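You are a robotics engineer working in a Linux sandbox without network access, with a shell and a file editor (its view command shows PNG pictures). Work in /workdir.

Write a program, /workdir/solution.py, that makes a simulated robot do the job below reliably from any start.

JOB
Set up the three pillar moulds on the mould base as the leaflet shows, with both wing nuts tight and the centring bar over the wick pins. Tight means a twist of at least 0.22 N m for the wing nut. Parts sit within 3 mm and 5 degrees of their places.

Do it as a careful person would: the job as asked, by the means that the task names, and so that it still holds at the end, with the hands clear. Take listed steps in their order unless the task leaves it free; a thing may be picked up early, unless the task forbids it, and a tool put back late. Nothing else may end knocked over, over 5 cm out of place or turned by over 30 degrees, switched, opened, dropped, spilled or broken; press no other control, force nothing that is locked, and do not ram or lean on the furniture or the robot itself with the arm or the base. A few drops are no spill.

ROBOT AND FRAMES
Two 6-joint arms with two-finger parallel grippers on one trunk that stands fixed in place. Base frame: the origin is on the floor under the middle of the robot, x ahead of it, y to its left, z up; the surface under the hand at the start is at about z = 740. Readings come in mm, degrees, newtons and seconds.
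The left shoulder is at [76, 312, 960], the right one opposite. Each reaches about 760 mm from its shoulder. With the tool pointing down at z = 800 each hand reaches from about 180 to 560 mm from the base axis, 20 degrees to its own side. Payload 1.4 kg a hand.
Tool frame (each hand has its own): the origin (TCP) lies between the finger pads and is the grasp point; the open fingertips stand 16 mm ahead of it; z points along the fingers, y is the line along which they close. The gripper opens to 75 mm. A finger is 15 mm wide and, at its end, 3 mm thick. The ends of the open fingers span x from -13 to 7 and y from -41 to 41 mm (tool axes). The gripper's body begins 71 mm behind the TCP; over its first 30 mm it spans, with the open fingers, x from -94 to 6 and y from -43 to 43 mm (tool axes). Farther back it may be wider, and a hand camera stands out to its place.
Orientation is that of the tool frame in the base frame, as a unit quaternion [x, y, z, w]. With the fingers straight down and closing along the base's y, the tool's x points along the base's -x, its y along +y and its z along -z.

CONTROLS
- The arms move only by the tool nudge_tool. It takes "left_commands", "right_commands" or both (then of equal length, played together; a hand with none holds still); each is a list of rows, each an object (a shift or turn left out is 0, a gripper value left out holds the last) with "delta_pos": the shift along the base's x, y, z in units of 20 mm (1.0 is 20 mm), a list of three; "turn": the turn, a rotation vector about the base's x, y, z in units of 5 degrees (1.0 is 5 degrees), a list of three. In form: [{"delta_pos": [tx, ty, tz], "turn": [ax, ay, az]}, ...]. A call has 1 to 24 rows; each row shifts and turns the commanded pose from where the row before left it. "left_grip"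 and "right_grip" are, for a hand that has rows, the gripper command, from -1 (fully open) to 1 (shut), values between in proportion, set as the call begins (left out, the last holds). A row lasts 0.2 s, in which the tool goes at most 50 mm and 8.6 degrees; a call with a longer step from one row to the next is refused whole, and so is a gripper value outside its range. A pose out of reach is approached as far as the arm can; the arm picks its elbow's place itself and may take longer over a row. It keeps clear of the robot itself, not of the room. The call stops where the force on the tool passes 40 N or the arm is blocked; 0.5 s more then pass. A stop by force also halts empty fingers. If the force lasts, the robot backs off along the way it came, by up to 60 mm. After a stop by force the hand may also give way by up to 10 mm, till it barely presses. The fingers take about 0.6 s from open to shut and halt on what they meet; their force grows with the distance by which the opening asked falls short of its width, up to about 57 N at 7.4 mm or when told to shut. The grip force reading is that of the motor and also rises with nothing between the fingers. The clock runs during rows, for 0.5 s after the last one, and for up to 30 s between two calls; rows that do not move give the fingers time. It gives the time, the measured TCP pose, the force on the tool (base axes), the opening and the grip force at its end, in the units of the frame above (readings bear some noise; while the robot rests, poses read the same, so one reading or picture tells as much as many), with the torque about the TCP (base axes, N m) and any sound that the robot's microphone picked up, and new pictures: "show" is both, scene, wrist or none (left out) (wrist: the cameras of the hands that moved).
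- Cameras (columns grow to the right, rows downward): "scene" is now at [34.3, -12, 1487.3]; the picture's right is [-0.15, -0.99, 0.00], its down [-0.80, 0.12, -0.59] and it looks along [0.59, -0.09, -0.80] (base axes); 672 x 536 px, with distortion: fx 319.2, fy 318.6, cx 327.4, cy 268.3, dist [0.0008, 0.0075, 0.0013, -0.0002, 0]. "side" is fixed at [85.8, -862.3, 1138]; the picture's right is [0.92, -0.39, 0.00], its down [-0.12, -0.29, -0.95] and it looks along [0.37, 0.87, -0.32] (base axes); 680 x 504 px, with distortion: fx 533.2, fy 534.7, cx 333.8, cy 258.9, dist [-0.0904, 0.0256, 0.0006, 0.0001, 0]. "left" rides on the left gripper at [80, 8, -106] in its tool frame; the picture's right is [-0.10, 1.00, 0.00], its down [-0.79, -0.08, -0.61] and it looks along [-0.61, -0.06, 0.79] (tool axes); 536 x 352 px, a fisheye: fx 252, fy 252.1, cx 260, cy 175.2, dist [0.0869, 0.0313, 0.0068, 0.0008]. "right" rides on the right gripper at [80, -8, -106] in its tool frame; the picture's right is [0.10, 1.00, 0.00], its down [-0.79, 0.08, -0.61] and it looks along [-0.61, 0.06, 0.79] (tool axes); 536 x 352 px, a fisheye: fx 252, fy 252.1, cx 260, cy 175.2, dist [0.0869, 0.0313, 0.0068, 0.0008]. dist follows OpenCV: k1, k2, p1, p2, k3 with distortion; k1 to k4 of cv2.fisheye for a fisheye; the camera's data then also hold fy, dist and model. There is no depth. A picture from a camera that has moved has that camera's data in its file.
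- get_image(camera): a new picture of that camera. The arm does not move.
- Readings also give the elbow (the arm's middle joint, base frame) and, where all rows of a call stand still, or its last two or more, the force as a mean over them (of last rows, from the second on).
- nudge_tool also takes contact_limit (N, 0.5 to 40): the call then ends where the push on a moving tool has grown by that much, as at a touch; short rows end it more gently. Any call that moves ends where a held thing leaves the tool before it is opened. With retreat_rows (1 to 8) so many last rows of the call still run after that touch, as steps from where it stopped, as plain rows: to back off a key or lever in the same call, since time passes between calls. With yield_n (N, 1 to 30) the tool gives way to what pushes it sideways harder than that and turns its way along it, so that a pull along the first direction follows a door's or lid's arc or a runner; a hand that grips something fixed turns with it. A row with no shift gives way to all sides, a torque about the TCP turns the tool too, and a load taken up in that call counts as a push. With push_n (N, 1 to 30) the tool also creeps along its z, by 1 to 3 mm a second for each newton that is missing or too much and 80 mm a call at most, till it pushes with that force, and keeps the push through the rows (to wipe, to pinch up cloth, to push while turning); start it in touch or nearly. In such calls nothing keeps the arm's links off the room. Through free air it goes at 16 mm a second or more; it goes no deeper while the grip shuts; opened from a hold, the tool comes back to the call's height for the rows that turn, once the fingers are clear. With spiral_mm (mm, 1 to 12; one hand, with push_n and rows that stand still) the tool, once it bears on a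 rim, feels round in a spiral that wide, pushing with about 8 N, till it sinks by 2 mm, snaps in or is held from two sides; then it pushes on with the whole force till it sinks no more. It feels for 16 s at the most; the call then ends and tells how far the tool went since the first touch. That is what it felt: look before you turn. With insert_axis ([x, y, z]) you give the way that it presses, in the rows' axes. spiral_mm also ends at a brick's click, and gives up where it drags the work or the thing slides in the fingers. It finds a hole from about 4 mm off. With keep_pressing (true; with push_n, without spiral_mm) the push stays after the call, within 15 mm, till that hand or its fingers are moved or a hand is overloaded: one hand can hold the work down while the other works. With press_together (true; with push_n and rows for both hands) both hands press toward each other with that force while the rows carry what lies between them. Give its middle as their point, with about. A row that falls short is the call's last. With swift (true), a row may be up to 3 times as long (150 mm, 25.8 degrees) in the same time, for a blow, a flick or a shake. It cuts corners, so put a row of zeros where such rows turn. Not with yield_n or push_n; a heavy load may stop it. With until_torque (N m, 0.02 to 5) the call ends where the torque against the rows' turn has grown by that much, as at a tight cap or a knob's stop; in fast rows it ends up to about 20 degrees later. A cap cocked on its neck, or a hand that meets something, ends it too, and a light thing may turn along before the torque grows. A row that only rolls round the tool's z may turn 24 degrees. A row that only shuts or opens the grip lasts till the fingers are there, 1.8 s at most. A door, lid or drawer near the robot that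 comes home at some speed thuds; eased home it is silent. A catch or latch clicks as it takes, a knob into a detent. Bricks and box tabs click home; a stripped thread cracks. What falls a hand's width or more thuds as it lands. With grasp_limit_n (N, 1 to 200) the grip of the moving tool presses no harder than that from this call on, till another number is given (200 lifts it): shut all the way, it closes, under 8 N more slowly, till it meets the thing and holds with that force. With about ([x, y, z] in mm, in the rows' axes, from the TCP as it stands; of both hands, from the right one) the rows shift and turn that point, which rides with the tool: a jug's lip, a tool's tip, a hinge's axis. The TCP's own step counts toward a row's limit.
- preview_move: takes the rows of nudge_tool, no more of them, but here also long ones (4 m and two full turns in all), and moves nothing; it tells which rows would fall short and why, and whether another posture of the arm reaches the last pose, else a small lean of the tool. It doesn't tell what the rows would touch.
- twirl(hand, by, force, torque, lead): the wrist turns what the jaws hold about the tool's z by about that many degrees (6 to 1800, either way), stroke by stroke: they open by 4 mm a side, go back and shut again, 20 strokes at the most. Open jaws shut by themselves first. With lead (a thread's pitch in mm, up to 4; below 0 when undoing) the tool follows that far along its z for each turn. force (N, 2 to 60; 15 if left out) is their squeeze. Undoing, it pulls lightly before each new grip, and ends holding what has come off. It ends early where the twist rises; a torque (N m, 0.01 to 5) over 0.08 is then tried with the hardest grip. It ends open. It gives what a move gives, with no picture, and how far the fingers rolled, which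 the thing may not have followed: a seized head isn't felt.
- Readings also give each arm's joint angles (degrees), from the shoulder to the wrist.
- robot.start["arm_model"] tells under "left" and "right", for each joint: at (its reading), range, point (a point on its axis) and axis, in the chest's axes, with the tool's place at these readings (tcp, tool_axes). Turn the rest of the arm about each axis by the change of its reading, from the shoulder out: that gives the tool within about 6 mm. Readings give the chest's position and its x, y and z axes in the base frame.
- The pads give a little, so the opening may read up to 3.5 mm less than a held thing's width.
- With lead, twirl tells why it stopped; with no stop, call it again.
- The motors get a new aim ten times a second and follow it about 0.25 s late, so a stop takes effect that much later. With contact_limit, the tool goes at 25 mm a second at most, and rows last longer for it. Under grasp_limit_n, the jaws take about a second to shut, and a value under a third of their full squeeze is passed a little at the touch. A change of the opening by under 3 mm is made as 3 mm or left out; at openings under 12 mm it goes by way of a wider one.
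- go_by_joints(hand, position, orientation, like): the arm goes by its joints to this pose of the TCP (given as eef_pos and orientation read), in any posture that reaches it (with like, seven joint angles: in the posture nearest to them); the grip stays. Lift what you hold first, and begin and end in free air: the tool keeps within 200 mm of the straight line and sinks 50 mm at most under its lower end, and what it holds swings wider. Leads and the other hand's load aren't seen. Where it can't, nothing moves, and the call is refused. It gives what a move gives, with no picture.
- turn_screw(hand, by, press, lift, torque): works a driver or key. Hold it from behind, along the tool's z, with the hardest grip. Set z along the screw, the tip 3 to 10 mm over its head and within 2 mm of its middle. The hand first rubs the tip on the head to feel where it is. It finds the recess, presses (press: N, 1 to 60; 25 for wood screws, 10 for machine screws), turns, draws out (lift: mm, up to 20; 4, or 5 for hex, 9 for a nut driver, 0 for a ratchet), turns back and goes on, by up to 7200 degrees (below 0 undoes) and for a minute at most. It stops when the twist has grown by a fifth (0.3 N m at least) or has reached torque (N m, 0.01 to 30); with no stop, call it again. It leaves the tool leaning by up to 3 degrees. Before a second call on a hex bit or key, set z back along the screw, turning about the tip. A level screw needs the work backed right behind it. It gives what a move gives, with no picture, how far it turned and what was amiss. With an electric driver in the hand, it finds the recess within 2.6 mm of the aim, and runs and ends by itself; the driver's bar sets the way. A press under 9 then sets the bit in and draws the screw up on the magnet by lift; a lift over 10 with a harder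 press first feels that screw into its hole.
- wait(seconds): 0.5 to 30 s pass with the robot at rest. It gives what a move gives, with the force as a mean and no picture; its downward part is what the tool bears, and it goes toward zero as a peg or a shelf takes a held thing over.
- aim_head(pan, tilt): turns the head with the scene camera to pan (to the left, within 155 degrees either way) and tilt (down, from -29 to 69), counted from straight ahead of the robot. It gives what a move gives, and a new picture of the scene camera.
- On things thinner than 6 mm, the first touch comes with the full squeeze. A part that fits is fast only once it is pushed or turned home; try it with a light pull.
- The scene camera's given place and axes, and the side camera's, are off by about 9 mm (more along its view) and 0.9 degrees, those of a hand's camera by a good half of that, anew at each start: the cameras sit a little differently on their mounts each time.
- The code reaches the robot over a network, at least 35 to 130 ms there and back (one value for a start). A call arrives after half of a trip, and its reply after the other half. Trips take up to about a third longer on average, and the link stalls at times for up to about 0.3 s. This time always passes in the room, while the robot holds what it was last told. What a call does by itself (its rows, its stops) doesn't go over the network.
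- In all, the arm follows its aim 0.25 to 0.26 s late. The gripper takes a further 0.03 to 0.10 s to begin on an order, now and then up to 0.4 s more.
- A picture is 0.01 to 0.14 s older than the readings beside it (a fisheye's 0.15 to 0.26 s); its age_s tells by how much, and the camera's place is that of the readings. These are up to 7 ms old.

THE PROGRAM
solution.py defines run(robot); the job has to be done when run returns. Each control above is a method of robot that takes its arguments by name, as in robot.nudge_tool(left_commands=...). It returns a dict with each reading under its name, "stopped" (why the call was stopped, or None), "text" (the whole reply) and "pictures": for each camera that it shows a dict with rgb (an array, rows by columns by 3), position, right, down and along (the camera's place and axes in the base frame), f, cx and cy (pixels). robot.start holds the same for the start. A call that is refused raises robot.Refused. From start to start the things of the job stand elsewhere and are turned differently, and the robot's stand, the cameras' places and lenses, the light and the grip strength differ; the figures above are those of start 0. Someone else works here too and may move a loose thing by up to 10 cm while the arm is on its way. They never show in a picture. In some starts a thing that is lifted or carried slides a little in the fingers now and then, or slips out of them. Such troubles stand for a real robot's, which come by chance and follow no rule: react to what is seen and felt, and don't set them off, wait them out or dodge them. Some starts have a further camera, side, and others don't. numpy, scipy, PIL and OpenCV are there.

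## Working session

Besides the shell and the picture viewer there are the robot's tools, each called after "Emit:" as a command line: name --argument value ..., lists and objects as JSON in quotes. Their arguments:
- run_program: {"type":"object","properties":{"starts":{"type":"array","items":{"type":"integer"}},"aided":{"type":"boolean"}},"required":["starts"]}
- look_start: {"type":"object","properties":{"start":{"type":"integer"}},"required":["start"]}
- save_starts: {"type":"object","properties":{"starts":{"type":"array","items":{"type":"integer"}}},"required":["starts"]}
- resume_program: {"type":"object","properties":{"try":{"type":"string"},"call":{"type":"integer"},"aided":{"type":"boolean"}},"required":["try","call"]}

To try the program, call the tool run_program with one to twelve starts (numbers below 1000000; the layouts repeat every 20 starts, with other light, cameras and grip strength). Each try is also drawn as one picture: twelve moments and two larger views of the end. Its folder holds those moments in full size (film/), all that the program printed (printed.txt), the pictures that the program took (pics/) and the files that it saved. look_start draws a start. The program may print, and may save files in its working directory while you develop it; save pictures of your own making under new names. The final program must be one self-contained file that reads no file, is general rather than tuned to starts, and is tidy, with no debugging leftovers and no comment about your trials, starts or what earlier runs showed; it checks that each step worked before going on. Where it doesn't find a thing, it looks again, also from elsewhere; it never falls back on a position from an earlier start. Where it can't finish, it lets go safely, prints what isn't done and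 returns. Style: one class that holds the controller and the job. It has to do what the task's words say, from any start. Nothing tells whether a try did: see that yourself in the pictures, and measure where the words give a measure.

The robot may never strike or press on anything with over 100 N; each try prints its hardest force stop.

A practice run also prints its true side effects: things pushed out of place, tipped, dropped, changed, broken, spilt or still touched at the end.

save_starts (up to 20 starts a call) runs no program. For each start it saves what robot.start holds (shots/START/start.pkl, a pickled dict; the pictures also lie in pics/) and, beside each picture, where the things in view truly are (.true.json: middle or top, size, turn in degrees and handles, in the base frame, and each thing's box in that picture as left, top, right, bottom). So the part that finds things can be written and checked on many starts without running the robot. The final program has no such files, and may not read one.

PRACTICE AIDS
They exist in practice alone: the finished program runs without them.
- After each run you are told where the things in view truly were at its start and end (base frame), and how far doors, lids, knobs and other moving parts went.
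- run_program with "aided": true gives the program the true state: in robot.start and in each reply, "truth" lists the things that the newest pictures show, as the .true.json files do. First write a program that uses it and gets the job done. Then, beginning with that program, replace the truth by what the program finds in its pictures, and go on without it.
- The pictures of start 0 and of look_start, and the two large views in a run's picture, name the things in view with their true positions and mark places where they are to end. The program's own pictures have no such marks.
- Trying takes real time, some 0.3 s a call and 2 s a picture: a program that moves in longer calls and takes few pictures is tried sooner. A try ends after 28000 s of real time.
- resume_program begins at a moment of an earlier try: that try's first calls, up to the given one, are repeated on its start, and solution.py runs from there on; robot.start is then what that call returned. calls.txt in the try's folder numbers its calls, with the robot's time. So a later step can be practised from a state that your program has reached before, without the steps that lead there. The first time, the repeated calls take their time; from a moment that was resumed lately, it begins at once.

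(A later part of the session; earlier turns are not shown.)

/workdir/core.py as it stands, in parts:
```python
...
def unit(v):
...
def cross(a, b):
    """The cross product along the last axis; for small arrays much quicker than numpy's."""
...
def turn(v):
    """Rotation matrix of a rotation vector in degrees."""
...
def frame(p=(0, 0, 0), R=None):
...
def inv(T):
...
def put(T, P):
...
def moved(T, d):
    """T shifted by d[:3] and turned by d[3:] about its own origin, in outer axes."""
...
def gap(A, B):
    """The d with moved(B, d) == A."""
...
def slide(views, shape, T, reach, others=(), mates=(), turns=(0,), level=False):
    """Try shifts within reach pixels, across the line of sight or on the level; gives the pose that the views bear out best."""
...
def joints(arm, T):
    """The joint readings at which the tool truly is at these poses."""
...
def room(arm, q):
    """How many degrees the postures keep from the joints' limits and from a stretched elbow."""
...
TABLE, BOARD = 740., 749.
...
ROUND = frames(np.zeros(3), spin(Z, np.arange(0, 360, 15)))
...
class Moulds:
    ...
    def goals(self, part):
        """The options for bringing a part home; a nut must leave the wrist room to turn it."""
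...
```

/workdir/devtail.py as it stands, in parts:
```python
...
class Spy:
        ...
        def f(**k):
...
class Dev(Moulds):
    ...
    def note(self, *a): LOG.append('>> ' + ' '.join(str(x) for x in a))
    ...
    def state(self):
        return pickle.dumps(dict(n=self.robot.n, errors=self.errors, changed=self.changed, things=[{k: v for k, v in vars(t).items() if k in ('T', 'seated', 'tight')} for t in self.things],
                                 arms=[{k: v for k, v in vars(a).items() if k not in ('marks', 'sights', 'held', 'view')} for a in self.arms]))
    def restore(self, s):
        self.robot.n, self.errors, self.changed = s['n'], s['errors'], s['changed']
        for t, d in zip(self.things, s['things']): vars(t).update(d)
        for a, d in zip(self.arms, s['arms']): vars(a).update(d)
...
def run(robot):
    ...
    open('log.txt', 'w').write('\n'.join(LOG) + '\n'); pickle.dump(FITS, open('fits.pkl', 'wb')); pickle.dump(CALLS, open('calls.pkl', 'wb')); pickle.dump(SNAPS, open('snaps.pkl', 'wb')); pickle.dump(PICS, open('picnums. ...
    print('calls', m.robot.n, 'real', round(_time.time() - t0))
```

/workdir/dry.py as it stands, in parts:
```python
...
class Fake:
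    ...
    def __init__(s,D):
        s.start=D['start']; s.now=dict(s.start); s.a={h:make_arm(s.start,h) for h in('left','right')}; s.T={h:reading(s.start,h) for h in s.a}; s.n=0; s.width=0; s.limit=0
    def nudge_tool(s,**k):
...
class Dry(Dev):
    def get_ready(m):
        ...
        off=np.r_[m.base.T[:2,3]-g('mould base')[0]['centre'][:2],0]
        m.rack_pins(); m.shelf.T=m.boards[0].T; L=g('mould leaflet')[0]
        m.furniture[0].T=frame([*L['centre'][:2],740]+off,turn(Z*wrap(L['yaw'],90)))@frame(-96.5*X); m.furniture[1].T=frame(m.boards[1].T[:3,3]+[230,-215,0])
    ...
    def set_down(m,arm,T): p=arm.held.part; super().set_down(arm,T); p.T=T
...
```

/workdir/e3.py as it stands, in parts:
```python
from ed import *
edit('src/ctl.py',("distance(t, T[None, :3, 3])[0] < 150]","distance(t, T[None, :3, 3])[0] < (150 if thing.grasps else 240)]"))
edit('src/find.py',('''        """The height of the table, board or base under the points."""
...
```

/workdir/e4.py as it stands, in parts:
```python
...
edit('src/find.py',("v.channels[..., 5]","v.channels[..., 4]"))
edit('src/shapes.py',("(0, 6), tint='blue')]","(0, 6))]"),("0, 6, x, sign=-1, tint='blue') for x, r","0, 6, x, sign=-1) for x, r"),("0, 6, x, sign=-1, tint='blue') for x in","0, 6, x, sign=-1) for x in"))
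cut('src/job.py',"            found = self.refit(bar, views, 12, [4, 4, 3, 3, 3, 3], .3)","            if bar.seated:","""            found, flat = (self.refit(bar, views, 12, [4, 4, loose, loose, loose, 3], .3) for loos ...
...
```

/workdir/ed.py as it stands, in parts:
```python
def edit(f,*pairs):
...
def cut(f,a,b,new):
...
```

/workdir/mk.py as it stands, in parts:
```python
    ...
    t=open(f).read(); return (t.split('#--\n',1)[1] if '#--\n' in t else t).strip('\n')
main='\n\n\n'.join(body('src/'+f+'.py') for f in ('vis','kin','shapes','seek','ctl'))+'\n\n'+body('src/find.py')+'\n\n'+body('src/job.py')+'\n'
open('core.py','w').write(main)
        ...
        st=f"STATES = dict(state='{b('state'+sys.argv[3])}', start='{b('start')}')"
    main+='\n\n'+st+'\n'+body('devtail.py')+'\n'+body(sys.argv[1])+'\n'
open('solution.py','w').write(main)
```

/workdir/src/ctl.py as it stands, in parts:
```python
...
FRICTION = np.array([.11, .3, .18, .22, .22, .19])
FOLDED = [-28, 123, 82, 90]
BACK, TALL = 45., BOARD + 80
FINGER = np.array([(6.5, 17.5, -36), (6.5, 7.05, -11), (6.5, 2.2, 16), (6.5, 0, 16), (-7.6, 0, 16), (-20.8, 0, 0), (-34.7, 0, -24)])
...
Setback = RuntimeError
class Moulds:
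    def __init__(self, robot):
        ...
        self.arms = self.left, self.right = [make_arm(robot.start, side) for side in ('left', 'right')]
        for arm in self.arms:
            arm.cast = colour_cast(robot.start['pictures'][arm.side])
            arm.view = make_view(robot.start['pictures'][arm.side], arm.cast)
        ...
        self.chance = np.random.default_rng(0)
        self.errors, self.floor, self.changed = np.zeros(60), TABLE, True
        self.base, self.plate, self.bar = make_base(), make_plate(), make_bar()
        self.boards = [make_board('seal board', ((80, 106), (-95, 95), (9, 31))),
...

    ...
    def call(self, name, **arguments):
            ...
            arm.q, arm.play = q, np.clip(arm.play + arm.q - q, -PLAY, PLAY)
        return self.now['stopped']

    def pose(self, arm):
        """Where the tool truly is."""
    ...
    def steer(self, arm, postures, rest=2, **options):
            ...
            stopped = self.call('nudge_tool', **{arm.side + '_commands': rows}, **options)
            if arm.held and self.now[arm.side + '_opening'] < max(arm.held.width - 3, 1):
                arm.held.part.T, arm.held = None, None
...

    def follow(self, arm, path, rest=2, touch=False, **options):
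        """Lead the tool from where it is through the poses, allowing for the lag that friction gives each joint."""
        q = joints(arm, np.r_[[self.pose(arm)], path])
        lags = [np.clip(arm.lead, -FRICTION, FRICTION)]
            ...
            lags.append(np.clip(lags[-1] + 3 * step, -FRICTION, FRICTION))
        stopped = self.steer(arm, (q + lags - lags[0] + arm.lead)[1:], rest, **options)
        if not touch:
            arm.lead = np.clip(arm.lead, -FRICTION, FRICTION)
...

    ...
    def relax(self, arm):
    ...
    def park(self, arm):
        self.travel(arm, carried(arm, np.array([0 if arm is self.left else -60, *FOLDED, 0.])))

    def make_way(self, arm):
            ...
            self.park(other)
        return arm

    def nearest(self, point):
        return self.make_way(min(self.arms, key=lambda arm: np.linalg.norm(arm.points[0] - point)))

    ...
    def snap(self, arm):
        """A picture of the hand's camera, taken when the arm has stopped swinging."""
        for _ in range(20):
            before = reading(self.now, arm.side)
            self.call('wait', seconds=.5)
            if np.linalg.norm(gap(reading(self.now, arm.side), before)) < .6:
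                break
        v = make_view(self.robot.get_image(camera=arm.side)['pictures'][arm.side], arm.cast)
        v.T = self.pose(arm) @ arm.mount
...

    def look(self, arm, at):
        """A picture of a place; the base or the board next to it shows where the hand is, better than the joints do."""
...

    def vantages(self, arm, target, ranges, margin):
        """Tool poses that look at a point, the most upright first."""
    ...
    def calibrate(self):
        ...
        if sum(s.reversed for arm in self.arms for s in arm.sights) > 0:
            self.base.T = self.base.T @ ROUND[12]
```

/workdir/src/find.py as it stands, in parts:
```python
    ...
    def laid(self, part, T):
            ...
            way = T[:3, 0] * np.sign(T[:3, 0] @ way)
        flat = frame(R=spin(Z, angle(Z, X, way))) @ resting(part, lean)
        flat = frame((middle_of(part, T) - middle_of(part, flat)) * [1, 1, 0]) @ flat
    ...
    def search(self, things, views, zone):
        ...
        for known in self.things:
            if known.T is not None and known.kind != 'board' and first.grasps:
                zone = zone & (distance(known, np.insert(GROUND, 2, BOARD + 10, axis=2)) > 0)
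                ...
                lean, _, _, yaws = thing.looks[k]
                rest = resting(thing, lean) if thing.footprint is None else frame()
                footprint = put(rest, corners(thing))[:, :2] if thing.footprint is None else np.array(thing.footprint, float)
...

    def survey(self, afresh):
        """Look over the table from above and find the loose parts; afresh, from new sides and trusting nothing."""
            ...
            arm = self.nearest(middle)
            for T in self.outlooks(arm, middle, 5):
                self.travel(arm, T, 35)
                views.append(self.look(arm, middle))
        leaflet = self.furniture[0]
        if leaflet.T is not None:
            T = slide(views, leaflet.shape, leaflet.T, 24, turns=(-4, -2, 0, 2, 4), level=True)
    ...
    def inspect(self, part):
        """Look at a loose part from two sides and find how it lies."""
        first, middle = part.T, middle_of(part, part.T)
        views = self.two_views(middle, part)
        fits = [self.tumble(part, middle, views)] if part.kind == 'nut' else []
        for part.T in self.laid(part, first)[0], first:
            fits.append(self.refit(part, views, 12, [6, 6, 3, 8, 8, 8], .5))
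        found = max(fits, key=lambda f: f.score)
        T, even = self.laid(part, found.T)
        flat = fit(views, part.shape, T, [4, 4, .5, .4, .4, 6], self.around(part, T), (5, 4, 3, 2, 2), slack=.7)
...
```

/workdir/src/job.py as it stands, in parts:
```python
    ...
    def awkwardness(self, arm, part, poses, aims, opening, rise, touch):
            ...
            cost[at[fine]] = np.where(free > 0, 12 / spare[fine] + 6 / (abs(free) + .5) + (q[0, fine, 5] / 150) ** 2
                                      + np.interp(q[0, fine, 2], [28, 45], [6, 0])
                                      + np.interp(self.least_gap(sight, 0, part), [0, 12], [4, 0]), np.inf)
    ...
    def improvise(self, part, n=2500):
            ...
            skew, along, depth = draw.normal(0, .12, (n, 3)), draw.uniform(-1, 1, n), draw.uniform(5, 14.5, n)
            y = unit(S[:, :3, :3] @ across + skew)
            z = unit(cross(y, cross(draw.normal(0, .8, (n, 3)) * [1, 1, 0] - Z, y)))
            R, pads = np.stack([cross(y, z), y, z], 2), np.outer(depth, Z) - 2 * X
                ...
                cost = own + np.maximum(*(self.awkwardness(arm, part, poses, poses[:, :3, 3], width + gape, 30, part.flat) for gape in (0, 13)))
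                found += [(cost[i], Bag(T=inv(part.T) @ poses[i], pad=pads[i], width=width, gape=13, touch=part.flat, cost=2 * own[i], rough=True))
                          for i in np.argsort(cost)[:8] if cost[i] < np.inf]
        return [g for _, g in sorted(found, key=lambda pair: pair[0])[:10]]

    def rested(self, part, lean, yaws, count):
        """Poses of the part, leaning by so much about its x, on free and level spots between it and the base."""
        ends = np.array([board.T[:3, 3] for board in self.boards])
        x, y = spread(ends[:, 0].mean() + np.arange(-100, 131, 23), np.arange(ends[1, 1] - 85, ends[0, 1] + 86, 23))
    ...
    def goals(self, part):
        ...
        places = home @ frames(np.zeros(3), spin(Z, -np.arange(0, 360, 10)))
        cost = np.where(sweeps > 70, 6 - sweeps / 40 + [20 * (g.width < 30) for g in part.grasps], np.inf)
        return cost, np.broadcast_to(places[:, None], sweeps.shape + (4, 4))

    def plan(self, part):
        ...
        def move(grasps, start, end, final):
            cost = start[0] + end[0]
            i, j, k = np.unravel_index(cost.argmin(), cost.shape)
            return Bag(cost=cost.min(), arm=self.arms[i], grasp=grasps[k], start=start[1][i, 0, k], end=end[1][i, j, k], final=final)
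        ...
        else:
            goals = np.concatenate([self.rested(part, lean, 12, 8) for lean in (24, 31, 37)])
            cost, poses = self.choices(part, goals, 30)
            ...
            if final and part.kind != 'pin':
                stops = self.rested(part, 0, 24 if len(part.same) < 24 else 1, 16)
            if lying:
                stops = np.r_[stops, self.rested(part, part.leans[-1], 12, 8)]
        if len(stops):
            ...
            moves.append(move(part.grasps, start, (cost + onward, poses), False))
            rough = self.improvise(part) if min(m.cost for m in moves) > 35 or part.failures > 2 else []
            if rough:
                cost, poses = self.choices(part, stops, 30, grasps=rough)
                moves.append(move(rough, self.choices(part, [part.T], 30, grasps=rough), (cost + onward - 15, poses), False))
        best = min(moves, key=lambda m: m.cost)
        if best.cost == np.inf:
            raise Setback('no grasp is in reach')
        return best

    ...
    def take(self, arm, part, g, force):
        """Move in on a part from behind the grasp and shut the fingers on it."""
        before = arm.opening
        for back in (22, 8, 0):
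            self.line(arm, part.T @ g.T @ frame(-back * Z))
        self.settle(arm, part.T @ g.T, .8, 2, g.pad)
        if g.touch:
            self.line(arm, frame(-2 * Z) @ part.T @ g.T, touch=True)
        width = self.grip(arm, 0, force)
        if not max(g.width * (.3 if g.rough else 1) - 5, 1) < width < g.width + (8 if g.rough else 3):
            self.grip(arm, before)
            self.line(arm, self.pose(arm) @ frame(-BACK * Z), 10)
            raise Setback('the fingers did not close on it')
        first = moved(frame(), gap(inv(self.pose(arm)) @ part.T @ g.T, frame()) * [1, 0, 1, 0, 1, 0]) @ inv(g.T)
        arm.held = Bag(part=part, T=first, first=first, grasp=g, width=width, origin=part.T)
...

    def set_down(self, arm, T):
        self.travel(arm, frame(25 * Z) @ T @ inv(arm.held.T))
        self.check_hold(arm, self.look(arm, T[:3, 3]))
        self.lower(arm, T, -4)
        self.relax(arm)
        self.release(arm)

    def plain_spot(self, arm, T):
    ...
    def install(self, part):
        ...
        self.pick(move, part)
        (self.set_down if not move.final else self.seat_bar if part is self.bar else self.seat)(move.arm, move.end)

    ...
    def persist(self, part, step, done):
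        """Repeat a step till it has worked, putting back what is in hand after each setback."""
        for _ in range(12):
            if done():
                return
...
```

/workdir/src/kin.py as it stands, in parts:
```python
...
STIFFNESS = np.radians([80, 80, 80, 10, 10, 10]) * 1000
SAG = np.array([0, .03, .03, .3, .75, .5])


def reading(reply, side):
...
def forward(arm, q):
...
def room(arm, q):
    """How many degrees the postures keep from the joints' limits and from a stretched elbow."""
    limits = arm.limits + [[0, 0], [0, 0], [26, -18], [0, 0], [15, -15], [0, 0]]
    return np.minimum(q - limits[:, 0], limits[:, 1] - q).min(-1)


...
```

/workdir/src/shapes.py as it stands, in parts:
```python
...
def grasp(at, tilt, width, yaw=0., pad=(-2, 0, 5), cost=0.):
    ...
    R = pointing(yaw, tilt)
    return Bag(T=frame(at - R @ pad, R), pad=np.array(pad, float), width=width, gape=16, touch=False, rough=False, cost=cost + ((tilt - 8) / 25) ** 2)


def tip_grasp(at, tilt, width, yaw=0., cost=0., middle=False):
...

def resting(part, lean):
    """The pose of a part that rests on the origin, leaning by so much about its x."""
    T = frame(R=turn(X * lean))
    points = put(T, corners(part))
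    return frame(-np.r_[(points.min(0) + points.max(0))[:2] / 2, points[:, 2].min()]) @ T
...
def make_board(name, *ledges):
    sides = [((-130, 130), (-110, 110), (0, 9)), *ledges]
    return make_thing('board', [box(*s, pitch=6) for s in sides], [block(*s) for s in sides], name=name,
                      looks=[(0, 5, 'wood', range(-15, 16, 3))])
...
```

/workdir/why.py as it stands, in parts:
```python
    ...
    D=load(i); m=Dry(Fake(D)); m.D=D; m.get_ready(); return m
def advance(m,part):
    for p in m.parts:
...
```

```bash
cd /workdir; cp -r src src_old6; cat > e1.py <<'E'
from ed import *
edit('src/kin.py',
('''    """How many degrees the postures keep from the joints' limits and from a stretched elbow."""
''','''    """How many degrees the postures keep from the joints' limits, from a stretched elbow and from the other arm."""
'''),
('''    return np.minimum(q - limits[:, 0], limits[:, 1] - q).min(-1)
''','''    apart = np.linalg.norm(forward(arm, q)[..., :2, 3] - arm.points[0, :2] * [1, -1], axis=-1)
    return np.minimum(np.minimum(q - limits[:, 0], limits[:, 1] - q).min(-1), (apart - 320) / 4)
'''))
edit('src/ctl.py',
('''        return self.now['stopped']

''','''        return self.now['stopped'] or 'the pose is out of reach' * ('out of reach' in self.now['text'])

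    def come_to_rest(self, arm):
        """Wait till the arm has stopped swinging."""
        for _ in range(20):
            before = reading(self.now, arm.side)
            self.call('wait', seconds=.5)
            if np.linalg.norm(gap(reading(self.now, arm.side), before)) < .6:
                break

'''),
('''            if arm.held and self.now[arm.side + '_opening']''','''            if stopped or (first + 24 >= len(steps) and arm.q[2] < 38):
                self.come_to_rest(arm)
            if arm.held and self.now[arm.side + '_opening']'''),
('''        """Lead the tool from where it is through the poses, allowing for the lag that friction gives each joint."""
''','''        """Lead the tool through the poses, allowing for the lag that friction gives each joint.

        A stretched arm swings, so that part of a long way is a move of its own."""
'''),
('''        stopped = self.steer(arm, (q + lags - lags[0] + arm.lead)[1:], rest, **options)
''','''        stretched = q[:-1, 2] < (46 if q[:, 2].min() < 36 and np.ptp(q[:, 2]) > 25 else 0)
        for leg in np.split((q + lags - lags[0] + arm.lead)[1:], 1 + np.flatnonzero(np.diff(stretched))):
            stopped = self.steer(arm, leg, rest, **options)
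            if stopped and (options or 'force' in stopped or np.linalg.norm((carried(arm, leg[-1]) - self.pose(arm))[:3, 3]) > 25):
                break
            stopped = None
'''),
('''        """A picture of the hand's camera, taken when the arm has stopped swinging."""
        for _ in range(20):
            before = reading(self.now, arm.side)
            self.call('wait', seconds=.5)
            if np.linalg.norm(gap(reading(self.now, arm.side), before)) < .6:
                break
''','''        """A picture of the hand's camera."""
        self.come_to_rest(arm)
'''))
cut('src/ctl.py','    def look(self, arm, at):','    def vantages(','''    def look(self, arm, at, trust=12):
        """A picture of a place; the base or the board next to it shows where the hand is, better than the joints do.

        If they differ by more than trust (mm), it is the landmark that has moved."""
        arm.foot = arm.stand
        v = self.snap(arm)
        mark = min(self.landmarks, key=lambda t: distance(t, at[None])[0])
        riders = [p for p in self.parts if p.T is not None and (p.seated if mark is self.base else distance(mark, p.T[None, :3, 3])[0] < 10)]
        mates = [p for p in riders if p.seated and p.kind in ('seal', 'plate')]

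        def shift(found):
            d = gap(found.T, mark.T) * [1, 1, 0, 0, 0, 1]
            return d, np.linalg.norm(d * [1, 1, 0, 0, 0, 3])
        found = self.refit(mark, [v], 9, [2, 2, 2, .4, .4, .4], mates=mates)
        lost = found.score < .5 and found.seen > 400
        if lost or shift(found)[1] > trust:
            loose = self.refit(mark, [v], 90 if lost else 15, [40, 40, 2, .4, .4, 5], mates=mates)
            d, size = shift(loose)
            if size > trust and loose.seen > 400 and loose.score > max(.55, found.score + (.15 if size > 15 else -.02)):
                found, motion = loose, moved(mark.T, d) @ inv(mark.T)
                for thing in mark, *riders:
                    thing.T = motion @ thing.T
                if arm.held and mark is self.base:
                    raise Setback('the base has moved')
        if found.score > .45:
            arm.foot = mark.T @ inv(found.T) @ arm.foot
        v.T = self.pose(arm) @ arm.mount
        return v

''')
edit('src/shapes.py',
('''def resting(part, lean):
    """The pose of a part that rests on the origin, leaning by so much about its x."""
    T = frame(R=turn(X * lean))
''','''def resting(part, R):
    """The pose of a part that rests on the origin, turned by R."""
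    T = frame(R=R)
'''),
('''    return Bag(T=frame(at - R @ pad, R), pad=np.array(pad, float), width=width, gape=16, touch=False, rough=False, cost=cost + ((tilt - 8) / 25) ** 2)
''','''    return Bag(T=frame(at - R @ pad, R), pad=np.array(pad, float), width=width, gape=16, touch=False, rough=False,
               twist=frame(), cost=cost + ((tilt - 8) / 25) ** 2)
'''),
('''[block(*s) for s in sides], name=name,''','''[block(xs, ys, (0, zs[1])) for xs, ys, zs in sides], name=name,'''))
edit('src/find.py',
("@ resting(part, lean)","@ resting(part, turn(X * lean))"),
("rest = resting(thing, lean) if","rest = resting(thing, turn(X * lean)) if"),
("if known.T is not None and known.kind != 'board' and first.grasps:","if known.T is not None and first.grasps:"),
('''            for T in self.outlooks(arm, middle, 5):
                self.travel(arm, T, 35)
                views.append(self.look(arm, middle))
''','''            for i, T in enumerate(self.outlooks(arm, middle, 5)):
                self.travel(arm, T, 35)
                views.append(self.look(arm, middle, 12 if i else 6))
'''),
('''            views.append(self.look(arm, middle))
        return views
''','''            views.append(self.look(arm, middle, 12 if views else 5))
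        return views
'''),
('''        first, middle = part.T, middle_of(part, part.T)
        views = self.two_views(middle, part)
        fits =''','''        views = self.two_views(middle_of(part, part.T), part)
        first, middle = part.T, middle_of(part, part.T)
        fits ='''),
('''        found = max(fits, key=lambda f: f.score)
        T, even''','''        if max(f.score for f in fits) < .5:
            part.T = slide(views, part.shape, first, 45, self.around(part, first), turns=range(-15, 16, 5), level=True)
            fits.append(self.refit(part, views, 6, [6, 6, 3, 8, 8, 8], .5))
        found = max(fits, key=lambda f: f.score)
        T, even'''))
edit('src/job.py',
("np.interp(q[0, fine, 2], [28, 45], [6, 0])","np.interp(q[:, fine, 2].min(0), [28, 36, 48], [12, 5, 0])"),
('''            y = unit(S[:, :3, :3] @ across + skew)
''','''            line = S[:, :3, :3] @ across
            y = unit(line + skew)
'''),
('''                found += [(cost[i], Bag(T=inv(part.T) @ poses[i], pad=pads[i], width=width, gape=13, touch=part.flat, cost=2 * own[i], rough=True))
                          for i in np.argsort(cost)[:8] if cost[i] < np.inf]
''','''                for i in np.argsort(cost)[:min(8, np.isfinite(cost).sum())]:
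                    twist = frame(pads[i], turn(np.degrees(np.cross(line[i] @ R[i], Y)))) @ frame(-pads[i])
                    found.append((cost[i], Bag(T=inv(part.T) @ poses[i], pad=pads[i], width=width, gape=13, touch=part.flat,
                                               rough=True, twist=twist, cost=2 * own[i])))
'''),
('''    def rested(self, part, lean, yaws, count):
        """Poses of the part, leaning by so much about its x, on free and level spots between it and the base."""
''','''    def rested(self, part, R, yaws, count):
        """Poses of the part, turned by R and then about the vertical, on free and level spots between it and the base."""
'''),
("@ resting(part, lean)","@ resting(part, R)"),
("self.rested(part, lean, 12, 8) for","self.rested(part, turn(X * lean), 12, 8) for"),
("self.rested(part, 0, 24 if","self.rested(part, np.eye(3), 24 if"),
("self.rested(part, part.leans[-1], 12, 8)]","self.rested(part, turn(X * part.leans[-1]), 12, 8)]"),
('''        cost = np.where(sweeps > 70, 6 - sweeps / 40 + [20 * (g.width < 30) for g in part.grasps], np.inf)
''','''        cost = np.array([[self.awkwardness(arm, part, places @ g.T, places[:, :3, 3] + 12 * Z, 50, part.rise + 4, False) + 20 * (g.width < 30)
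                          for g in part.grasps] for arm in self.arms]).swapaxes(1, 2)
        cost = np.where(sweeps > 70, cost + 4 - np.minimum(sweeps, 200) / 40, np.inf)
'''),
('''            cost = start[0] + end[0]
''','''            cost = start[0] + end[0] + self.chance.uniform(0, 2 * int(part.failures), start[0].shape)
'''),
('''            rough = self.improvise(part) if min(m.cost for m in moves) > 35 or part.failures > 2 else []
            if rough:
                cost, poses = self.choices(part, stops, 30, grasps=rough)
                moves.append(move(rough, self.choices(part, [part.T], 30, grasps=rough), (cost + onward - 15, poses), False))
''','''            rough = self.improvise(part) if min(m.cost for m in moves) > 35 or part.failures > 2 else []
            if rough:
                start = self.choices(part, [part.T], 30, grasps=rough)
                for places, later in (stops, onward - 15), (self.rested(part, part.T[:3, :3], 12, 6), 40):
                    if len(places):
                        cost, poses = self.choices(part, places, 30, grasps=rough)
                        moves.append(move(rough, start, (cost + later, poses), False))
'''),
('''        before = arm.opening
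        for back in (22, 8, 0):
            self.line(arm, part.T @ g.T @ frame(-back * Z))
''','''        before = arm.opening

        def give_up(why):
            self.grip(arm, before)
            self.line(arm, self.pose(arm) @ frame(-BACK * Z), 10)
            raise Setback(why)
        for back in (22, 8, 0):
            goal = part.T @ g.T @ frame(-back * Z)
            self.line(arm, goal)
            if (inv(self.pose(arm)) @ goal)[2, 3] > 4.5 and self.now[arm.side + '_force'] @ goal[:3, 2] < -8:
                give_up('something is in the way')
'''),
('''            self.grip(arm, before)
            self.line(arm, self.pose(arm) @ frame(-BACK * Z), 10)
            raise Setback('the fingers did not close on it')
''','''            give_up('the fingers did not close on it')
'''),
("* [1, 0, 1, 0, 1, 0]) @ inv(g.T)","* [1, 0, 1, 0, 1, 0]) @ g.twist @ inv(g.T)"),
('''    def set_down(self, arm, T):
''','''    def set_down(self, arm, T):
        """Put the held part down; one that leans is only skimmed onto its edge, from which it tips upright."""
'''),
('''        self.lower(arm, T, -4)
        self.relax(arm)
        self.release(arm)
''','''        if .7 < T[2, 2] < .93:
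            self.hover(arm, frame(14 * T[:3, 2] * [1, 1, 0]) @ T, 6)
            self.line(arm, T @ inv(arm.held.T), 3, touch=True)
        else:
            self.lower(arm, T, -4)
            self.relax(arm)
        self.release(arm)
'''),
('''        (self.set_down if not''','''        part.failures += .4 * (not move.final)
        (self.set_down if not'''),
("for _ in range(12):\n            if done()","for _ in range(16):\n            if done()"))
edit('devtail.py',("    print('calls', m.robot.n, 'real', round(_time.time() - t0))","    print('calls', m.robot.n, 'real', round(_time.time() - t0), 'cpu', round(_time.process_time()))"),
("    def survey(self, afresh):","""    def look(self, arm, at, *a):
        was = [t.T for t in self.landmarks]; v = super().look(arm, at, *a)
        for t, T in zip(self.landmarks, was):
            if t.T is not T: self.note('MOVED', t.name, gap(t.T, T), [(x['centre'], x['yaw']) for x in self.truth or [] if x['name'].endswith(t.name)])
        return v
    def survey(self, afresh):"""))
E
python e1.py && python mk.py all.py && (python dry.py 0 1 2 3 4 5 6 7 8 9 > d0.txt 2>&1 & python dry.py 10 11 12 13 14 15 16 17 18 19 > d1.txt 2>&1; wait; cat d0.txt d1.txt)
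```

```text
The moulds are set up.
0 28 553 894 0 sel:l3.9 sem:l3.5 ses:l4.4 pil:r11.3 pim:l8.7 pis:l9.8 tul:l8.6 tum:l9.2 tus:l11.3* tus:r2.3 plc:r4.7 nuw:r11.6* nuw:r3.2 nuw:r15.0* nuw:r10.9* nuw:r1.3 bac:r3.6
The moulds are set up.
1 23 530 846 0 sel:l3.5 sem:r2.8 ses:l4.5 pil:l8.3 pim:l7.6 pis:l10.3 tul:l3.2 tum:l3.3 tus:r2.8 plc:r4.2 nuw:r13.0* nuw:r7.7* nuw:r1.9 nuw:r7.4* nuw:r1.4 bac:r5.2
The moulds are set up.
2 21 514 812 0 sel:l2.9 sem:r2.9 ses:l4.1 pil:l9.0 pim:l9.7 pis:l8.5 tul:l3.0 tum:l2.7 tus:l3.2 plc:r4.8 nuw:r7.1* nuw:r3.6 nuw:r7.5* nuw:r1.7 bac:r4.1
The moulds are set up.
3 24 567 933 -4 sel:r4.4 sem:r2.9 ses:r3.2 pil:r12.4 pim:l15.1 pis:l33.8 tul:l7.1 tum:l15.2* tum:r2.6 tus:r2.8 plc:r4.4 nuw:r9.9* nuw:r3.8 nuw:r13.8* nuw:r9.9* nuw:r1.7 bac:r15.0
The moulds are set up.
4 26 546 875 -3 sel:l3.4 sem:l3.3 ses:l4.0 pil:l8.3 pim:l8.3 pis:l9.2 tul:r3.2 tum:l3.6 tus:l11.4* tus:r2.4 plc:r4.7 nuw:r11.9* nuw:r7.6* nuw:r1.3 nuw:r7.9* nuw:r4.2 bac:r7.4
The moulds are set up.
5 23 507 802 -10 sel:l2.6 sem:r2.4 ses:l2.9 pil:l6.3 pim:l6.1 pis:l8.4 tul:l3.2 tum:l2.7 tus:l22.7* tus:l9.3 plc:r4.4 nuw:r7.9* nuw:r3.3 nuw:r1.7 bac:r4.3
The moulds are set up.
6 25 555 900 -14 sel:l3.2 sem:r3.8 ses:r4.7 pil:l9.8 pim:l12.0 pis:l12.5 tul:l3.2 tum:l8.6 tus:r4.7 plc:r4.4 nuw:r11.9* nuw:r8.0* nuw:r2.9 nuw:r12.3* nuw:r7.2* nuw:r3.9 bac:r6.7
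The moulds are set up.
7 30 571 941 0 sel:l7.5 sem:l3.1 ses:l3.6 pil:r8.8 pim:l8.1 pis:l8.3 tul:l4.7* tul:r2.9 tum:l9.1 tus:l11.9* tus:r2.5 plc:r5.1 nuw:r12.2* nuw:r2.8 nuw:r13.2* nuw:r1.5 bac:r25.0R bac:r4.8
The moulds are set up.
8 23 566 932 0 sel:l7.0* sel:r2.9 sem:r6.9 ses:l5.1 pil:r8.8 pim:r10.2 pis:r12.2 tul:r4.1 tum:r3.8 tus:r4.3 plc:r4.6 nuw:r14.0* nuw:r10.6* nuw:r1.8 nuw:r11.0* nuw:r1.6 bac:r5.2
The moulds are set up.
9 31 617 1020 0 sel:r4.1 sem:r2.1 ses:r3.0 pil:r9.2 pim:r10.4 pis:r13.9 tul:r2.4 tum:l4.7* tum:r2.8 tus:l15.6R tus:r11.2* tus:r2.2 plc:r5.0 nuw:r19.4* nuw:r9.7* nuw:r3.1 nuw:r15.1* nuw:r10.0* nuw:r1.3 bac:r3.5
The moulds are set up.
10 31 601 1004 -1 sel:r3.5 sem:l4.1 ses:r4.4 pil:r11.0 pim:l10.3 pis:l8.5 tul:l43.9R tul:r9.6* tul:r2.6 tum:l12.5 tus:r2.8 plc:r6.7 nuw:r13.6* nuw:r9.7* nuw:r2.1 nuw:r25.7R nuw:r9.8* nuw:r2.6 bac:r5.8
The moulds are set up.
11 33 588 953 0 sel:l3.1 sem:r2.8 ses:l24.1 pil:l7.9 pim:l8.4 pis:l10.9 tul:l2.7 tum:l11.2* tum:r2.8 tus:l12.4* tus:r2.3 plc:r4.5 nuw:r14.2* nuw:r10.2* nuw:r3.1 nuw:r15.0* nuw:r10.0* nuw:r1.4 bac:r4.1
The moulds are set up.
12 23 553 894 0 sel:l5.4 sem:r3.4 ses:l3.9 pil:r9.6 pim:l11.3 pis:l10.1 tul:r3.1 tum:l10.5* tum:r2.3 tus:r2.5 plc:r6.1 nuw:r13.0* nuw:r7.0* nuw:r1.8 nuw:r9.9* nuw:r4.3 bac:r5.1
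small wick pin: no grasp is in reach
small wick pin: no grasp is in reach
small wick pin: no grasp is in reach
small wick pin: no grasp is in reach
small wick pin: no grasp is in reach
small wick pin: no grasp is in reach
small wick pin: no grasp is in reach
small wick pin: no grasp is in reach
small wick pin: no grasp is in reach
small wick pin: no grasp is in reach
small wick pin: no grasp is in reach
small wick pin: no grasp is in reach
small wick pin: no grasp is in reach
small wick pin: no grasp is in reach
small wick pin: no grasp is in reach
small wick pin: no grasp is in reach
Cannot go on: the small wick pin could not be set up
Not done: small wick pin not in place, large tube not in place, medium tube not in place, small tube not in place, clamp plate not in place, wing nut not in place, wing nut not in place, centring bar not in place, wing nut not tight, wing nut not tight
13 22 223 422 0 sel:l4.1 sem:l4.4 ses:l6.9* ses:r3.1 pil:l6.0 pim:l7.1
The moulds are set up.
14 23 530 864 0 sel:l4.6 sem:l3.6 ses:l3.5 pil:l10.1 pim:l8.5 pis:l6.9 tul:r3.3 tum:l10.8* tum:r2.7 tus:r2.4 plc:r6.0 nuw:r10.8* nuw:r1.4 nuw:r7.2* nuw:r2.4 bac:r4.3
The moulds are set up.
15 28 552 894 0 sel:l5.2 sem:r3.0 ses:l21.5 pil:l11.4 pim:l9.4 pis:l7.7 tul:r2.5 tum:l3.1 tus:l23.4* tus:l9.5 plc:r5.7 nuw:r12.4* nuw:r1.7 nuw:r21.0* nuw:r16.5* nuw:r3.5 bac:r4.8
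The moulds are set up.
16 38 594 980 0 sel:l2.6 sem:l3.2 ses:l3.9 pil:l6.0 pim:l6.1 pis:l8.0 tul:l10.1* tul:l2.5 tum:l3.0 tus:l10.4* tus:r2.2 plc:r5.0 nuw:r15.9* nuw:r11.9* nuw:r1.5 nuw:l22.7R nuw:l10.8* nuw:l2.3 bac:r5.4
The moulds are set up.
17 25 529 835 -14 sel:l3.5 sem:l5.7 ses:l3.0 pil:l8.9 pim:l8.1 pis:l7.3 tul:l9.5 tum:l3.1 tus:l2.5 plc:r15.2 nuw:r9.7* nuw:r1.8 nuw:r11.4* nuw:r8.8* nuw:l5.2 bac:r5.3
The moulds are set up.
18 24 532 843 -14 sel:l2.9 sem:l3.5 ses:l3.6 pil:l6.6 pim:l7.0 pis:l8.4 tul:l2.7 tum:l9.4 tus:l3.4 plc:r5.0 nuw:r14.5* nuw:r9.9* nuw:r3.1 nuw:r12.0* nuw:r1.6 bac:r4.3
The moulds are set up.
19 31 591 961 -3 sel:l3.0 sem:l2.6 ses:l2.8 pil:l6.8 pim:l6.2 pis:l6.0 tul:l2.8 tum:l10.3* tum:l2.2 tus:l12.1* tus:l2.1 plc:r17.0 nuw:r11.2* nuw:r7.1* nuw:r2.1 nuw:r11.7* nuw:r7.0* nuw:l3.9 bac:r5.6
```

```bash
cd /workdir; cat > w2.py <<'E'
from why import *
for a in args:
    i,k=map(int,a.split(':')); m=setup(i); p=m.parts[k]; advance(m,p); print(i,p.T[:3,3],'home',(m.base.T@p.home)[:3,3])
    s=m.choices(p,[p.T],30)[0][:,0]; g=m.goals(p)[0].min(1); print(s[:,:25]);print(g[:,:25])
    for arm in m.arms:
        P=np.concatenate([p.T@p.same@x.T for x in p.grasps]); q=joints(arm,P); print(arm.side,room(arm,q).max(),q[room(arm,q).argmax()])
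E
sed -i 's/^def advance/args=args\ndef advance/' why.py; python w2.py 13:5 3:5; grep -n "PLAN small wick" runs/032_start13/log.txt; sed -n '/MARK medium seal/,/MARK small seal/p' runs/032_start13/log.txt | grep "PLAN\|reach" | cut -c1-200; grep "^143 " -B6 runs/032_start13/log.txt | cut -c1-150
```

```text
13 [448.7 307.4 750.6] home [ 293.6 -127.8  745.5]
[[ 1.8  2.2  2.6  2.4  2.8  3.1  3.4  3.7  4.   4.7  4.9  5.2  6.2  6.4  6.7  7.2  7.8  8.4  9.   8.9  9.7 11.1 10.5 11.7 13.8]
 [ inf  inf  inf  inf  inf  inf  inf  inf  inf  inf  inf  inf  inf  inf  inf  inf  inf  inf 16.9 18.2 22.3  inf  inf  inf  inf]]
[[ inf  inf  inf  inf  inf  inf  inf  inf  inf  inf  inf  inf  inf  inf  inf  inf  inf  inf  inf  inf  inf  inf  inf  inf  inf]
 [ 4.3  4.4  4.7  5.1  5.2  5.5  5.5  6.2  6.6  8.6  7.1  7.6 10.9  8.6  8.3  inf 14.   9.8  inf  inf  inf 11.8 12.5 14.2 16.1]]
left 53.32825785557402 [ -0.7  27.2 103.7  34.1  94.7  16.6]
right 16.67146696764135 [56.  71.1 45.7 -3.3 83.3 -2.2]
3 [615.1 183.2 750.7] home [ 544.6 -206.7  745.7]
[[ inf  inf  inf  inf  inf  inf  4.3  6.3  8.8  4.2  4.6  5.   4.9  5.5  6.1  5.7  6.4  7.2  6.9  7.4  8.2  inf  inf 11.9 13.3]
 [ inf  inf  inf  inf  inf  inf  inf  inf  inf  inf  inf  inf  inf  inf  inf  inf  inf  inf  inf  inf  inf  inf  inf  inf  inf]]
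[[ inf  inf  inf  inf  inf  inf  inf  inf  inf  inf  inf  inf  inf  inf  inf  inf  inf  inf  inf  inf  inf  inf  inf  inf  inf]
 [ 5.9  8.3 12.9  4.9  5.1  5.5  5.1  5.8  6.2  5.4  6.2  7.   5.9  6.7  7.6  6.6  7.4  8.3  7.8  8.3  9.2 16.9 12.7 13.8 15.6]]
left 63.718170562563515 [12.2 46.1 93.3 -4.4 90.9  1.2]
right 28.701938944345784 [ 43.3  84.3  56.7 -51.4  98.9   0.6]
751:>> PLAN small wick pin left cost 6.5 final True grasp 0 [449.8 306.  751. ] [ 292.7 -128.3  745.8] tilts 5 6 0
>> PLAN small seal left cost 2.9 final True grasp 10 [319.3 221.1 749.1] [ 292.7 -128.3  759.3] tilts 12 12 0
137 337.1 nudge r n4  [253.  210.2 787.4] F[0.9 2.4 0.9] o19.1 
138 338.4 nudge r n3  [254.9 212.  781.7] F[-0.5 -2.2  0.1] o19.1 
139 339.6 nudge r n3  [256.3 213.1 781.1] F[ 0.1 -1.9  0.2] o19.1 
140 340.9 nudge r n3  [257.9 214.9 781.8] F[1.6 2.  0.1] o19.1 
141 343.0 nudge r n1 {'right_grip': 1.0, 'grasp_limit_n': 20} [257.8 214.5 781.4] F[ 0.1 -1.1  1.4] o3.6 
142 345.3 nudge r n8  [257.5 212.7 805.9] F[ 0.7  0.1 -0.2] o3.6 
143 346.4 nudge r n16  [258.5 212.7 852.1] F[-0.4 -0.8  0.3] o3.6  | right hand out of reach, approached as far as the arm can: row 2 (row 2: the arm 
```

```bash
cd /workdir; python - <<'E'
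import json,glob
for i in (3,13,7):
    L=json.load(open(glob.glob(f'shots/{i}/pics/*scene.true.json')[0]))
    L=L if isinstance(L,list) else L.get('things',L)
    for t in L:
        if 'pin' in t['name'] or 'base' in t['name']: print(i,t)
E
ls start0/pics; grep -n "69.5" -r src_old*/*.py | cut -c1-160
```

```text
3 {'name': 'mould base', 'centre': [484.0, -177.0, 798.0], 'size': [240.0, 84.0, 116.0], 'yaw': 148.0, 'tilt': 0, 'foot_top_z': [740.0, 856.0], 'box': [301, 189, 344, 276]}
3 {'name': 'wick pin', 'centre': [607.0, 179.0, 814.0], 'size': [4.0, 4.0, 126.0], 'yaw': -86.0, 'tilt': 1, 'foot_top_z': [751.0, 877.0], 'box': [185, 209, 200, 234]}
3 {'name': 'wick pin', 'centre': [612.0, 109.0, 814.0], 'size': [4.0, 4.0, 126.0], 'yaw': -86.0, 'tilt': 1, 'foot_top_z': [751.0, 877.0], 'box': [211, 202, 221, 221]}
3 {'name': 'wick pin', 'centre': [616.0, 40.0, 814.0], 'size': [4.0, 4.0, 126.0], 'yaw': -86.0, 'tilt': 1, 'foot_top_z': [751.0, 877.0], 'box': [236, 196, 246, 220]}
13 {'name': 'mould base', 'centre': [326.0, -75.0, 798.0], 'size': [240.0, 84.0, 116.0], 'yaw': 59.0, 'tilt': 0, 'foot_top_z': [740.0, 856.0], 'box': [286, 259, 381, 324]}
13 {'name': 'wick pin', 'centre': [450.0, 307.0, 814.0], 'size': [4.0, 4.0, 126.0], 'yaw': -87.0, 'tilt': 1, 'foot_top_z': [751.0, 877.0], 'box': [170, 249, 188, 268]}
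13 {'name': 'wick pin', 'centre': [454.0, 238.0, 814.0], 'size': [4.0, 4.0, 126.0], 'yaw': -87.0, 'tilt': 1, 'foot_top_z': [751.0, 877.0], 'box': [200, 244, 215, 266]}
13 {'name': 'wick pin', 'centre': [457.0, 168.0, 814.0], 'size': [4.0, 4.0, 126.0], 'yaw': -87.0, 'tilt': 1, 'foot_top_z': [751.0, 877.0], 'box': [228, 239, 240, 261]}
7 {'name': 'mould base', 'centre': [376.0, -114.0, 798.0], 'size': [240.0, 84.0, 116.0], 'yaw': -149.0, 'tilt': 0, 'foot_top_z': [740.0, 856.0], 'box': [322, 217, 409, 321]}
7 {'name': 'wick pin', 'centre': [451.0, 224.0, 814.0], 'size': [4.0, 4.0, 126.0], 'yaw': -90.0, 'tilt': 1, 'foot_top_z': [751.0, 877.0], 'box': [212, 223, 226, 249]}
7 {'name': 'wick pin', 'centre': [451.0, 154.0, 814.0], 'size': [4.0, 4.0, 126.0], 'yaw': -90.0, 'tilt': 1, 'foot_top_z': [751.0, 877.0], 'box': [244, 223, 255, 248]}
7 {'name': 'wick pin', 'centre': [451.0, 85.0, 814.0], 'size': [4.0, 4.0, 126.0], 'yaw': -90.0, 'tilt': 1, 'foot_top_z': [751.0, 877.0], 'box': [275, 222, 282, 246]}
000_left.json
000_left.png
000_right.json
000_right.png
000_scene.json
000_scene.png
000_side.json
000_side.png
src_old3/find.py:110:        for pin, y in zip(self.pins, (-69.5, 0, 69.5)):
src_old4/find.py:113:        for pin, y in zip(self.pins, (-69.5, 0, 69.5)):
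src_old5/find.py:113:        for pin, y in zip(self.pins, (-69.5, 0, 69.5)):
src_old6/find.py:113:        for pin, y in zip(self.pins, (-69.5, 0, 69.5)):
```

View /workdir/start0/pics/000_scene.png

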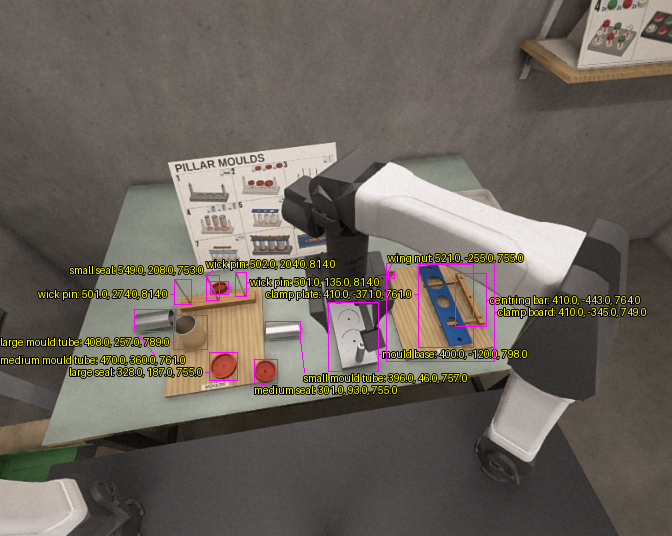

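```bash
cd /workdir; cat > e2.py <<'E'
from ed import *
edit('src/kin.py',
('''    apart = np.linalg.norm(forward(arm, q)[..., :2, 3] - arm.points[0, :2] * [1, -1], axis=-1)
    return np.minimum(np.minimum(q - limits[:, 0], limits[:, 1] - q).min(-1), (apart - 320) / 4)
''','''    apart = np.linalg.norm(forward(arm, q)[..., None, :2, 3] - arm.neighbour, axis=-1)
    return np.concatenate([q - limits[:, 0], limits[:, 1] - q, (apart - 200) / 4], -1).min(-1)
'''),
('''    return arm


def links''','''    arm.parked = np.array([0 if side == 'left' else -60, *FOLDED, 0.])
    return arm


def links'''),
('SAG = np.array([0, .03, .03, .3, .75, .5])\n','SAG = np.array([0, .03, .03, .3, .75, .5])\nFOLDED = [-28, 123, 82, 90]\n'))
edit('src/ctl.py',
('FOLDED = [-28, 123, 82, 90]\n',''),
('''        for arm in self.arms:
            arm.cast =''','''        for arm, other in self.arms, self.arms[::-1]:
            arm.neighbour = np.array([other.points[0], put(forward(other, other.parked), -45 * X)])[:, :2]
            arm.cast ='''),
("carried(arm, np.array([0 if arm is self.left else -60, *FOLDED, 0.]))","carried(arm, arm.parked)"),
('''        self.errors, self.floor, self.changed = np.zeros(60), TABLE, True
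''','''        self.errors, self.floor, self.changed, self.slots = np.zeros(60), TABLE, True, [-69.5, 0, 69.5]
'''),
('''            self.base.T = self.base.T @ ROUND[12]
''','''            self.base.T = self.base.T @ ROUND[12]
        self.slots.sort(reverse=bool(self.base.T[1, 0] > 0))
'''))
edit('src/find.py',("zip(self.pins, (-69.5, 0, 69.5))","zip(self.pins, self.slots)"))
edit('dry.py',("        m.rack_pins(); m.shelf","        m.slots.sort(reverse=bool(m.base.T[1,0]>0)); m.rack_pins(); m.shelf"),
 ("s.a={h:make_arm(s.start,h) for h in('left','right')};","s.a={h:make_arm(s.start,h) for h in('left','right')}; s.a['left'].neighbour=np.array([[76,-312],[140,-440]]); s.a['right'].neighbour=np.array([[76,312],[220,300]]);"))
edit('devtail.py',("changed=self.changed, things","changed=self.changed, slots=self.slots, things"),("        for t, d in zip(self.things, s['things'])","        self.slots = s.get('slots', self.slots)\n        for t, d in zip(self.things, s['things'])"))
E
python e2.py && python mk.py all.py && (python dry.py 0 1 2 3 4 5 6 7 8 9 > d0.txt 2>&1 & python dry.py 10 11 12 13 14 15 16 17 18 19 > d1.txt 2>&1; wait; cat d0.txt d1.txt | grep -v "are set up" | uniq)
```

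```text
0 27 549 877 0 sel:l2.9 sem:l3.0 ses:l4.4 pil:l7.2 pim:l8.3 pis:l9.7 tul:l2.5 tum:l9.0 tus:l11.3* tus:r2.2 plc:r4.7 nuw:r11.6* nuw:r3.2 nuw:r15.0* nuw:r10.9* nuw:r1.3 bac:r3.6
1 24 528 846 0 sel:l3.0 sem:l2.5 ses:l4.1 pil:l6.1 pim:l7.3 pis:l10.5 tul:l2.2 tum:l3.1 tus:r2.8 plc:r4.2 nuw:r13.0* nuw:r7.7* nuw:r1.9 nuw:r7.4* nuw:r1.4 bac:r5.2
2 22 512 812 0 sel:l2.6 sem:l2.6 ses:l3.9 pil:l7.9 pim:l9.3 pis:l8.4 tul:l2.2 tum:l2.5 tus:l3.2 plc:r4.8 nuw:r7.1* nuw:r3.6 nuw:r7.5* nuw:r1.7 bac:r4.1
3 26 562 940 -4 sel:r5.1 sem:r2.9 ses:r3.3 pil:l11.1 pim:l14.9 pis:r12.2 tul:l6.8 tum:l15.1* tum:r2.7 tus:r2.8 plc:r4.4 nuw:r9.9* nuw:r3.8 nuw:r13.8* nuw:r9.9* nuw:r1.7 bac:r15.0
4 28 550 897 -3 sel:l3.4 sem:r2.9 ses:l3.5 pil:l8.4 pim:l8.2 pis:l8.2 tul:r3.4 tum:l3.5 tus:l11.3* tus:r2.2 plc:r4.7 nuw:r11.9* nuw:r7.6* nuw:r1.3 nuw:r7.9* nuw:r4.2 bac:r7.4
5 25 508 796 -10 sel:l2.4 sem:l2.1 ses:l2.9 pil:l6.3 pim:l6.1 pis:l7.8 tul:l2.8 tum:l2.6 tus:l22.7* tus:l9.3 plc:r4.3 nuw:r7.9* nuw:r3.3 nuw:r1.7 bac:r4.3
6 28 553 886 -14 sel:l3.2 sem:l3.9 ses:l5.0 pil:l8.9 pim:l11.9 pis:l12.5 tul:l3.2 tum:l8.6 tus:r4.7 plc:r4.4 nuw:r11.9* nuw:r8.0* nuw:r2.9 nuw:r12.3* nuw:r7.2* nuw:r3.9 bac:r6.7
7 29 551 901 0 sel:l3.2 sem:l2.7 ses:l3.3 pil:l7.3 pim:l7.6 pis:l8.1 tul:l4.8 tum:l8.4 tus:l11.6* tus:r2.4 plc:r5.1 nuw:r12.2* nuw:r2.8 nuw:r13.2* nuw:r1.5 bac:r35.5R bac:r4.8
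8 24 542 888 0 sel:l3.8 sem:r2.8 ses:l4.4 pil:l8.9 pim:l9.9 pis:r8.4 tul:r4.2 tum:r3.2 tus:l6.3 plc:r4.6 nuw:r14.0* nuw:r10.6* nuw:r1.8 nuw:r11.0* nuw:r1.6 bac:r5.2
9 35 618 1025 0 sel:r4.8 sem:r2.1 ses:r2.7 pil:r9.2 pim:r10.4 pis:r13.9 tul:r2.4 tum:l4.6* tum:r2.7 tus:l19.7R tus:r11.1* tus:r2.2 plc:r5.0 nuw:r19.4* nuw:r9.7* nuw:r3.1 nuw:r15.1* nuw:r10.0* nuw:r1.3 bac:r3.5
10 31 600 992 -1 sel:r3.2 sem:l4.0 ses:l4.3 pil:r11.0 pim:l10.3 pis:l8.5 tul:l43.8R tul:r9.8* tul:r2.6 tum:l12.3 tus:r2.8 plc:r6.7 nuw:r13.6* nuw:r9.7* nuw:r2.1 nuw:r25.7R nuw:r9.8* nuw:r2.6 bac:r5.8
11 34 596 977 0 sel:l2.8 sem:r2.6 ses:l24.0 pil:l7.0 pim:l8.2 pis:l11.1 tul:l2.1 tum:l11.1* tum:r2.8 tus:l12.3* tus:r2.4 plc:r4.5 nuw:r14.2* nuw:r10.2* nuw:r3.1 nuw:r15.0* nuw:r10.0* nuw:r1.4 bac:r4.1
12 25 551 893 0 sel:l5.4 sem:r3.1 ses:l3.7 pil:l12.0 pim:l11.3 pis:l9.9 tul:r3.1 tum:l10.5* tum:r2.3 tus:r2.5 plc:r6.1 nuw:r13.0* nuw:r7.0* nuw:r1.8 nuw:r9.9* nuw:r4.3 bac:r5.1
13 31 567 890 0 sel:l3.8 sem:l3.7 ses:l3.3 pil:l5.9 pim:l5.9 pis:l7.4 tul:l2.5 tum:l2.8 tus:l12.6* tus:l2.8 plc:r4.8 nuw:r18.0* nuw:r9.0* nuw:r1.5 nuw:r12.2* nuw:r7.2* nuw:r2.3 bac:r4.1
14 25 527 848 0 sel:l4.3 sem:l3.0 ses:l2.9 pil:l10.0 pim:l8.1 pis:l6.5 tul:r3.7 tum:l10.7* tum:l2.8 tus:l2.1 plc:r6.0 nuw:r10.8* nuw:r1.4 nuw:r7.2* nuw:r2.4 bac:r4.3
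15 30 553 896 0 sel:l5.2 sem:r2.6 ses:l21.5 pil:l11.4 pim:l9.2 pis:l7.5 tul:r2.4 tum:l3.1 tus:l23.4* tus:l9.5 plc:r5.7 nuw:r12.4* nuw:r1.7 nuw:r21.0* nuw:r16.5* nuw:r3.5 bac:r4.8
16 45 602 979 0 sel:l2.6 sem:l2.8 ses:l3.5 pil:l5.8 pim:l5.9 pis:l7.3 tul:l10.0* tul:l2.3 tum:l2.7 tus:l10.4* tus:r2.2 plc:r4.9 nuw:r15.9* nuw:r11.9* nuw:r1.5 nuw:r22.7R nuw:r14.1* nuw:r10.2* nuw:l2.8 bac:r5.4
17 27 532 852 -14 sel:l3.5 sem:l5.6 ses:l3.0 pil:l8.7 pim:l8.1 pis:l7.5 tul:l9.5 tum:l3.1 tus:l2.5 plc:r15.2 nuw:r9.7* nuw:r1.8 nuw:r11.4* nuw:r8.3* nuw:l5.0 bac:r5.3
18 28 532 862 -14 sel:l2.6 sem:l3.5 ses:l3.6 pil:l6.0 pim:l7.0 pis:l8.4 tul:l2.3 tum:l9.4 tus:l3.4 plc:r5.0 nuw:r14.5* nuw:r9.9* nuw:r3.1 nuw:r12.0* nuw:r1.6 bac:r4.3
19 35 589 960 -7 sel:l3.0 sem:l2.6 ses:l2.8 pil:l6.8 pim:l6.2 pis:l6.0 tul:l2.8 tum:l10.3* tum:l2.2 tus:l12.1* tus:l2.1 plc:r17.0 nuw:r11.2* nuw:r7.1* nuw:r2.0 nuw:r11.7* nuw:r7.0* nuw:l3.9 bac:r5.6
```

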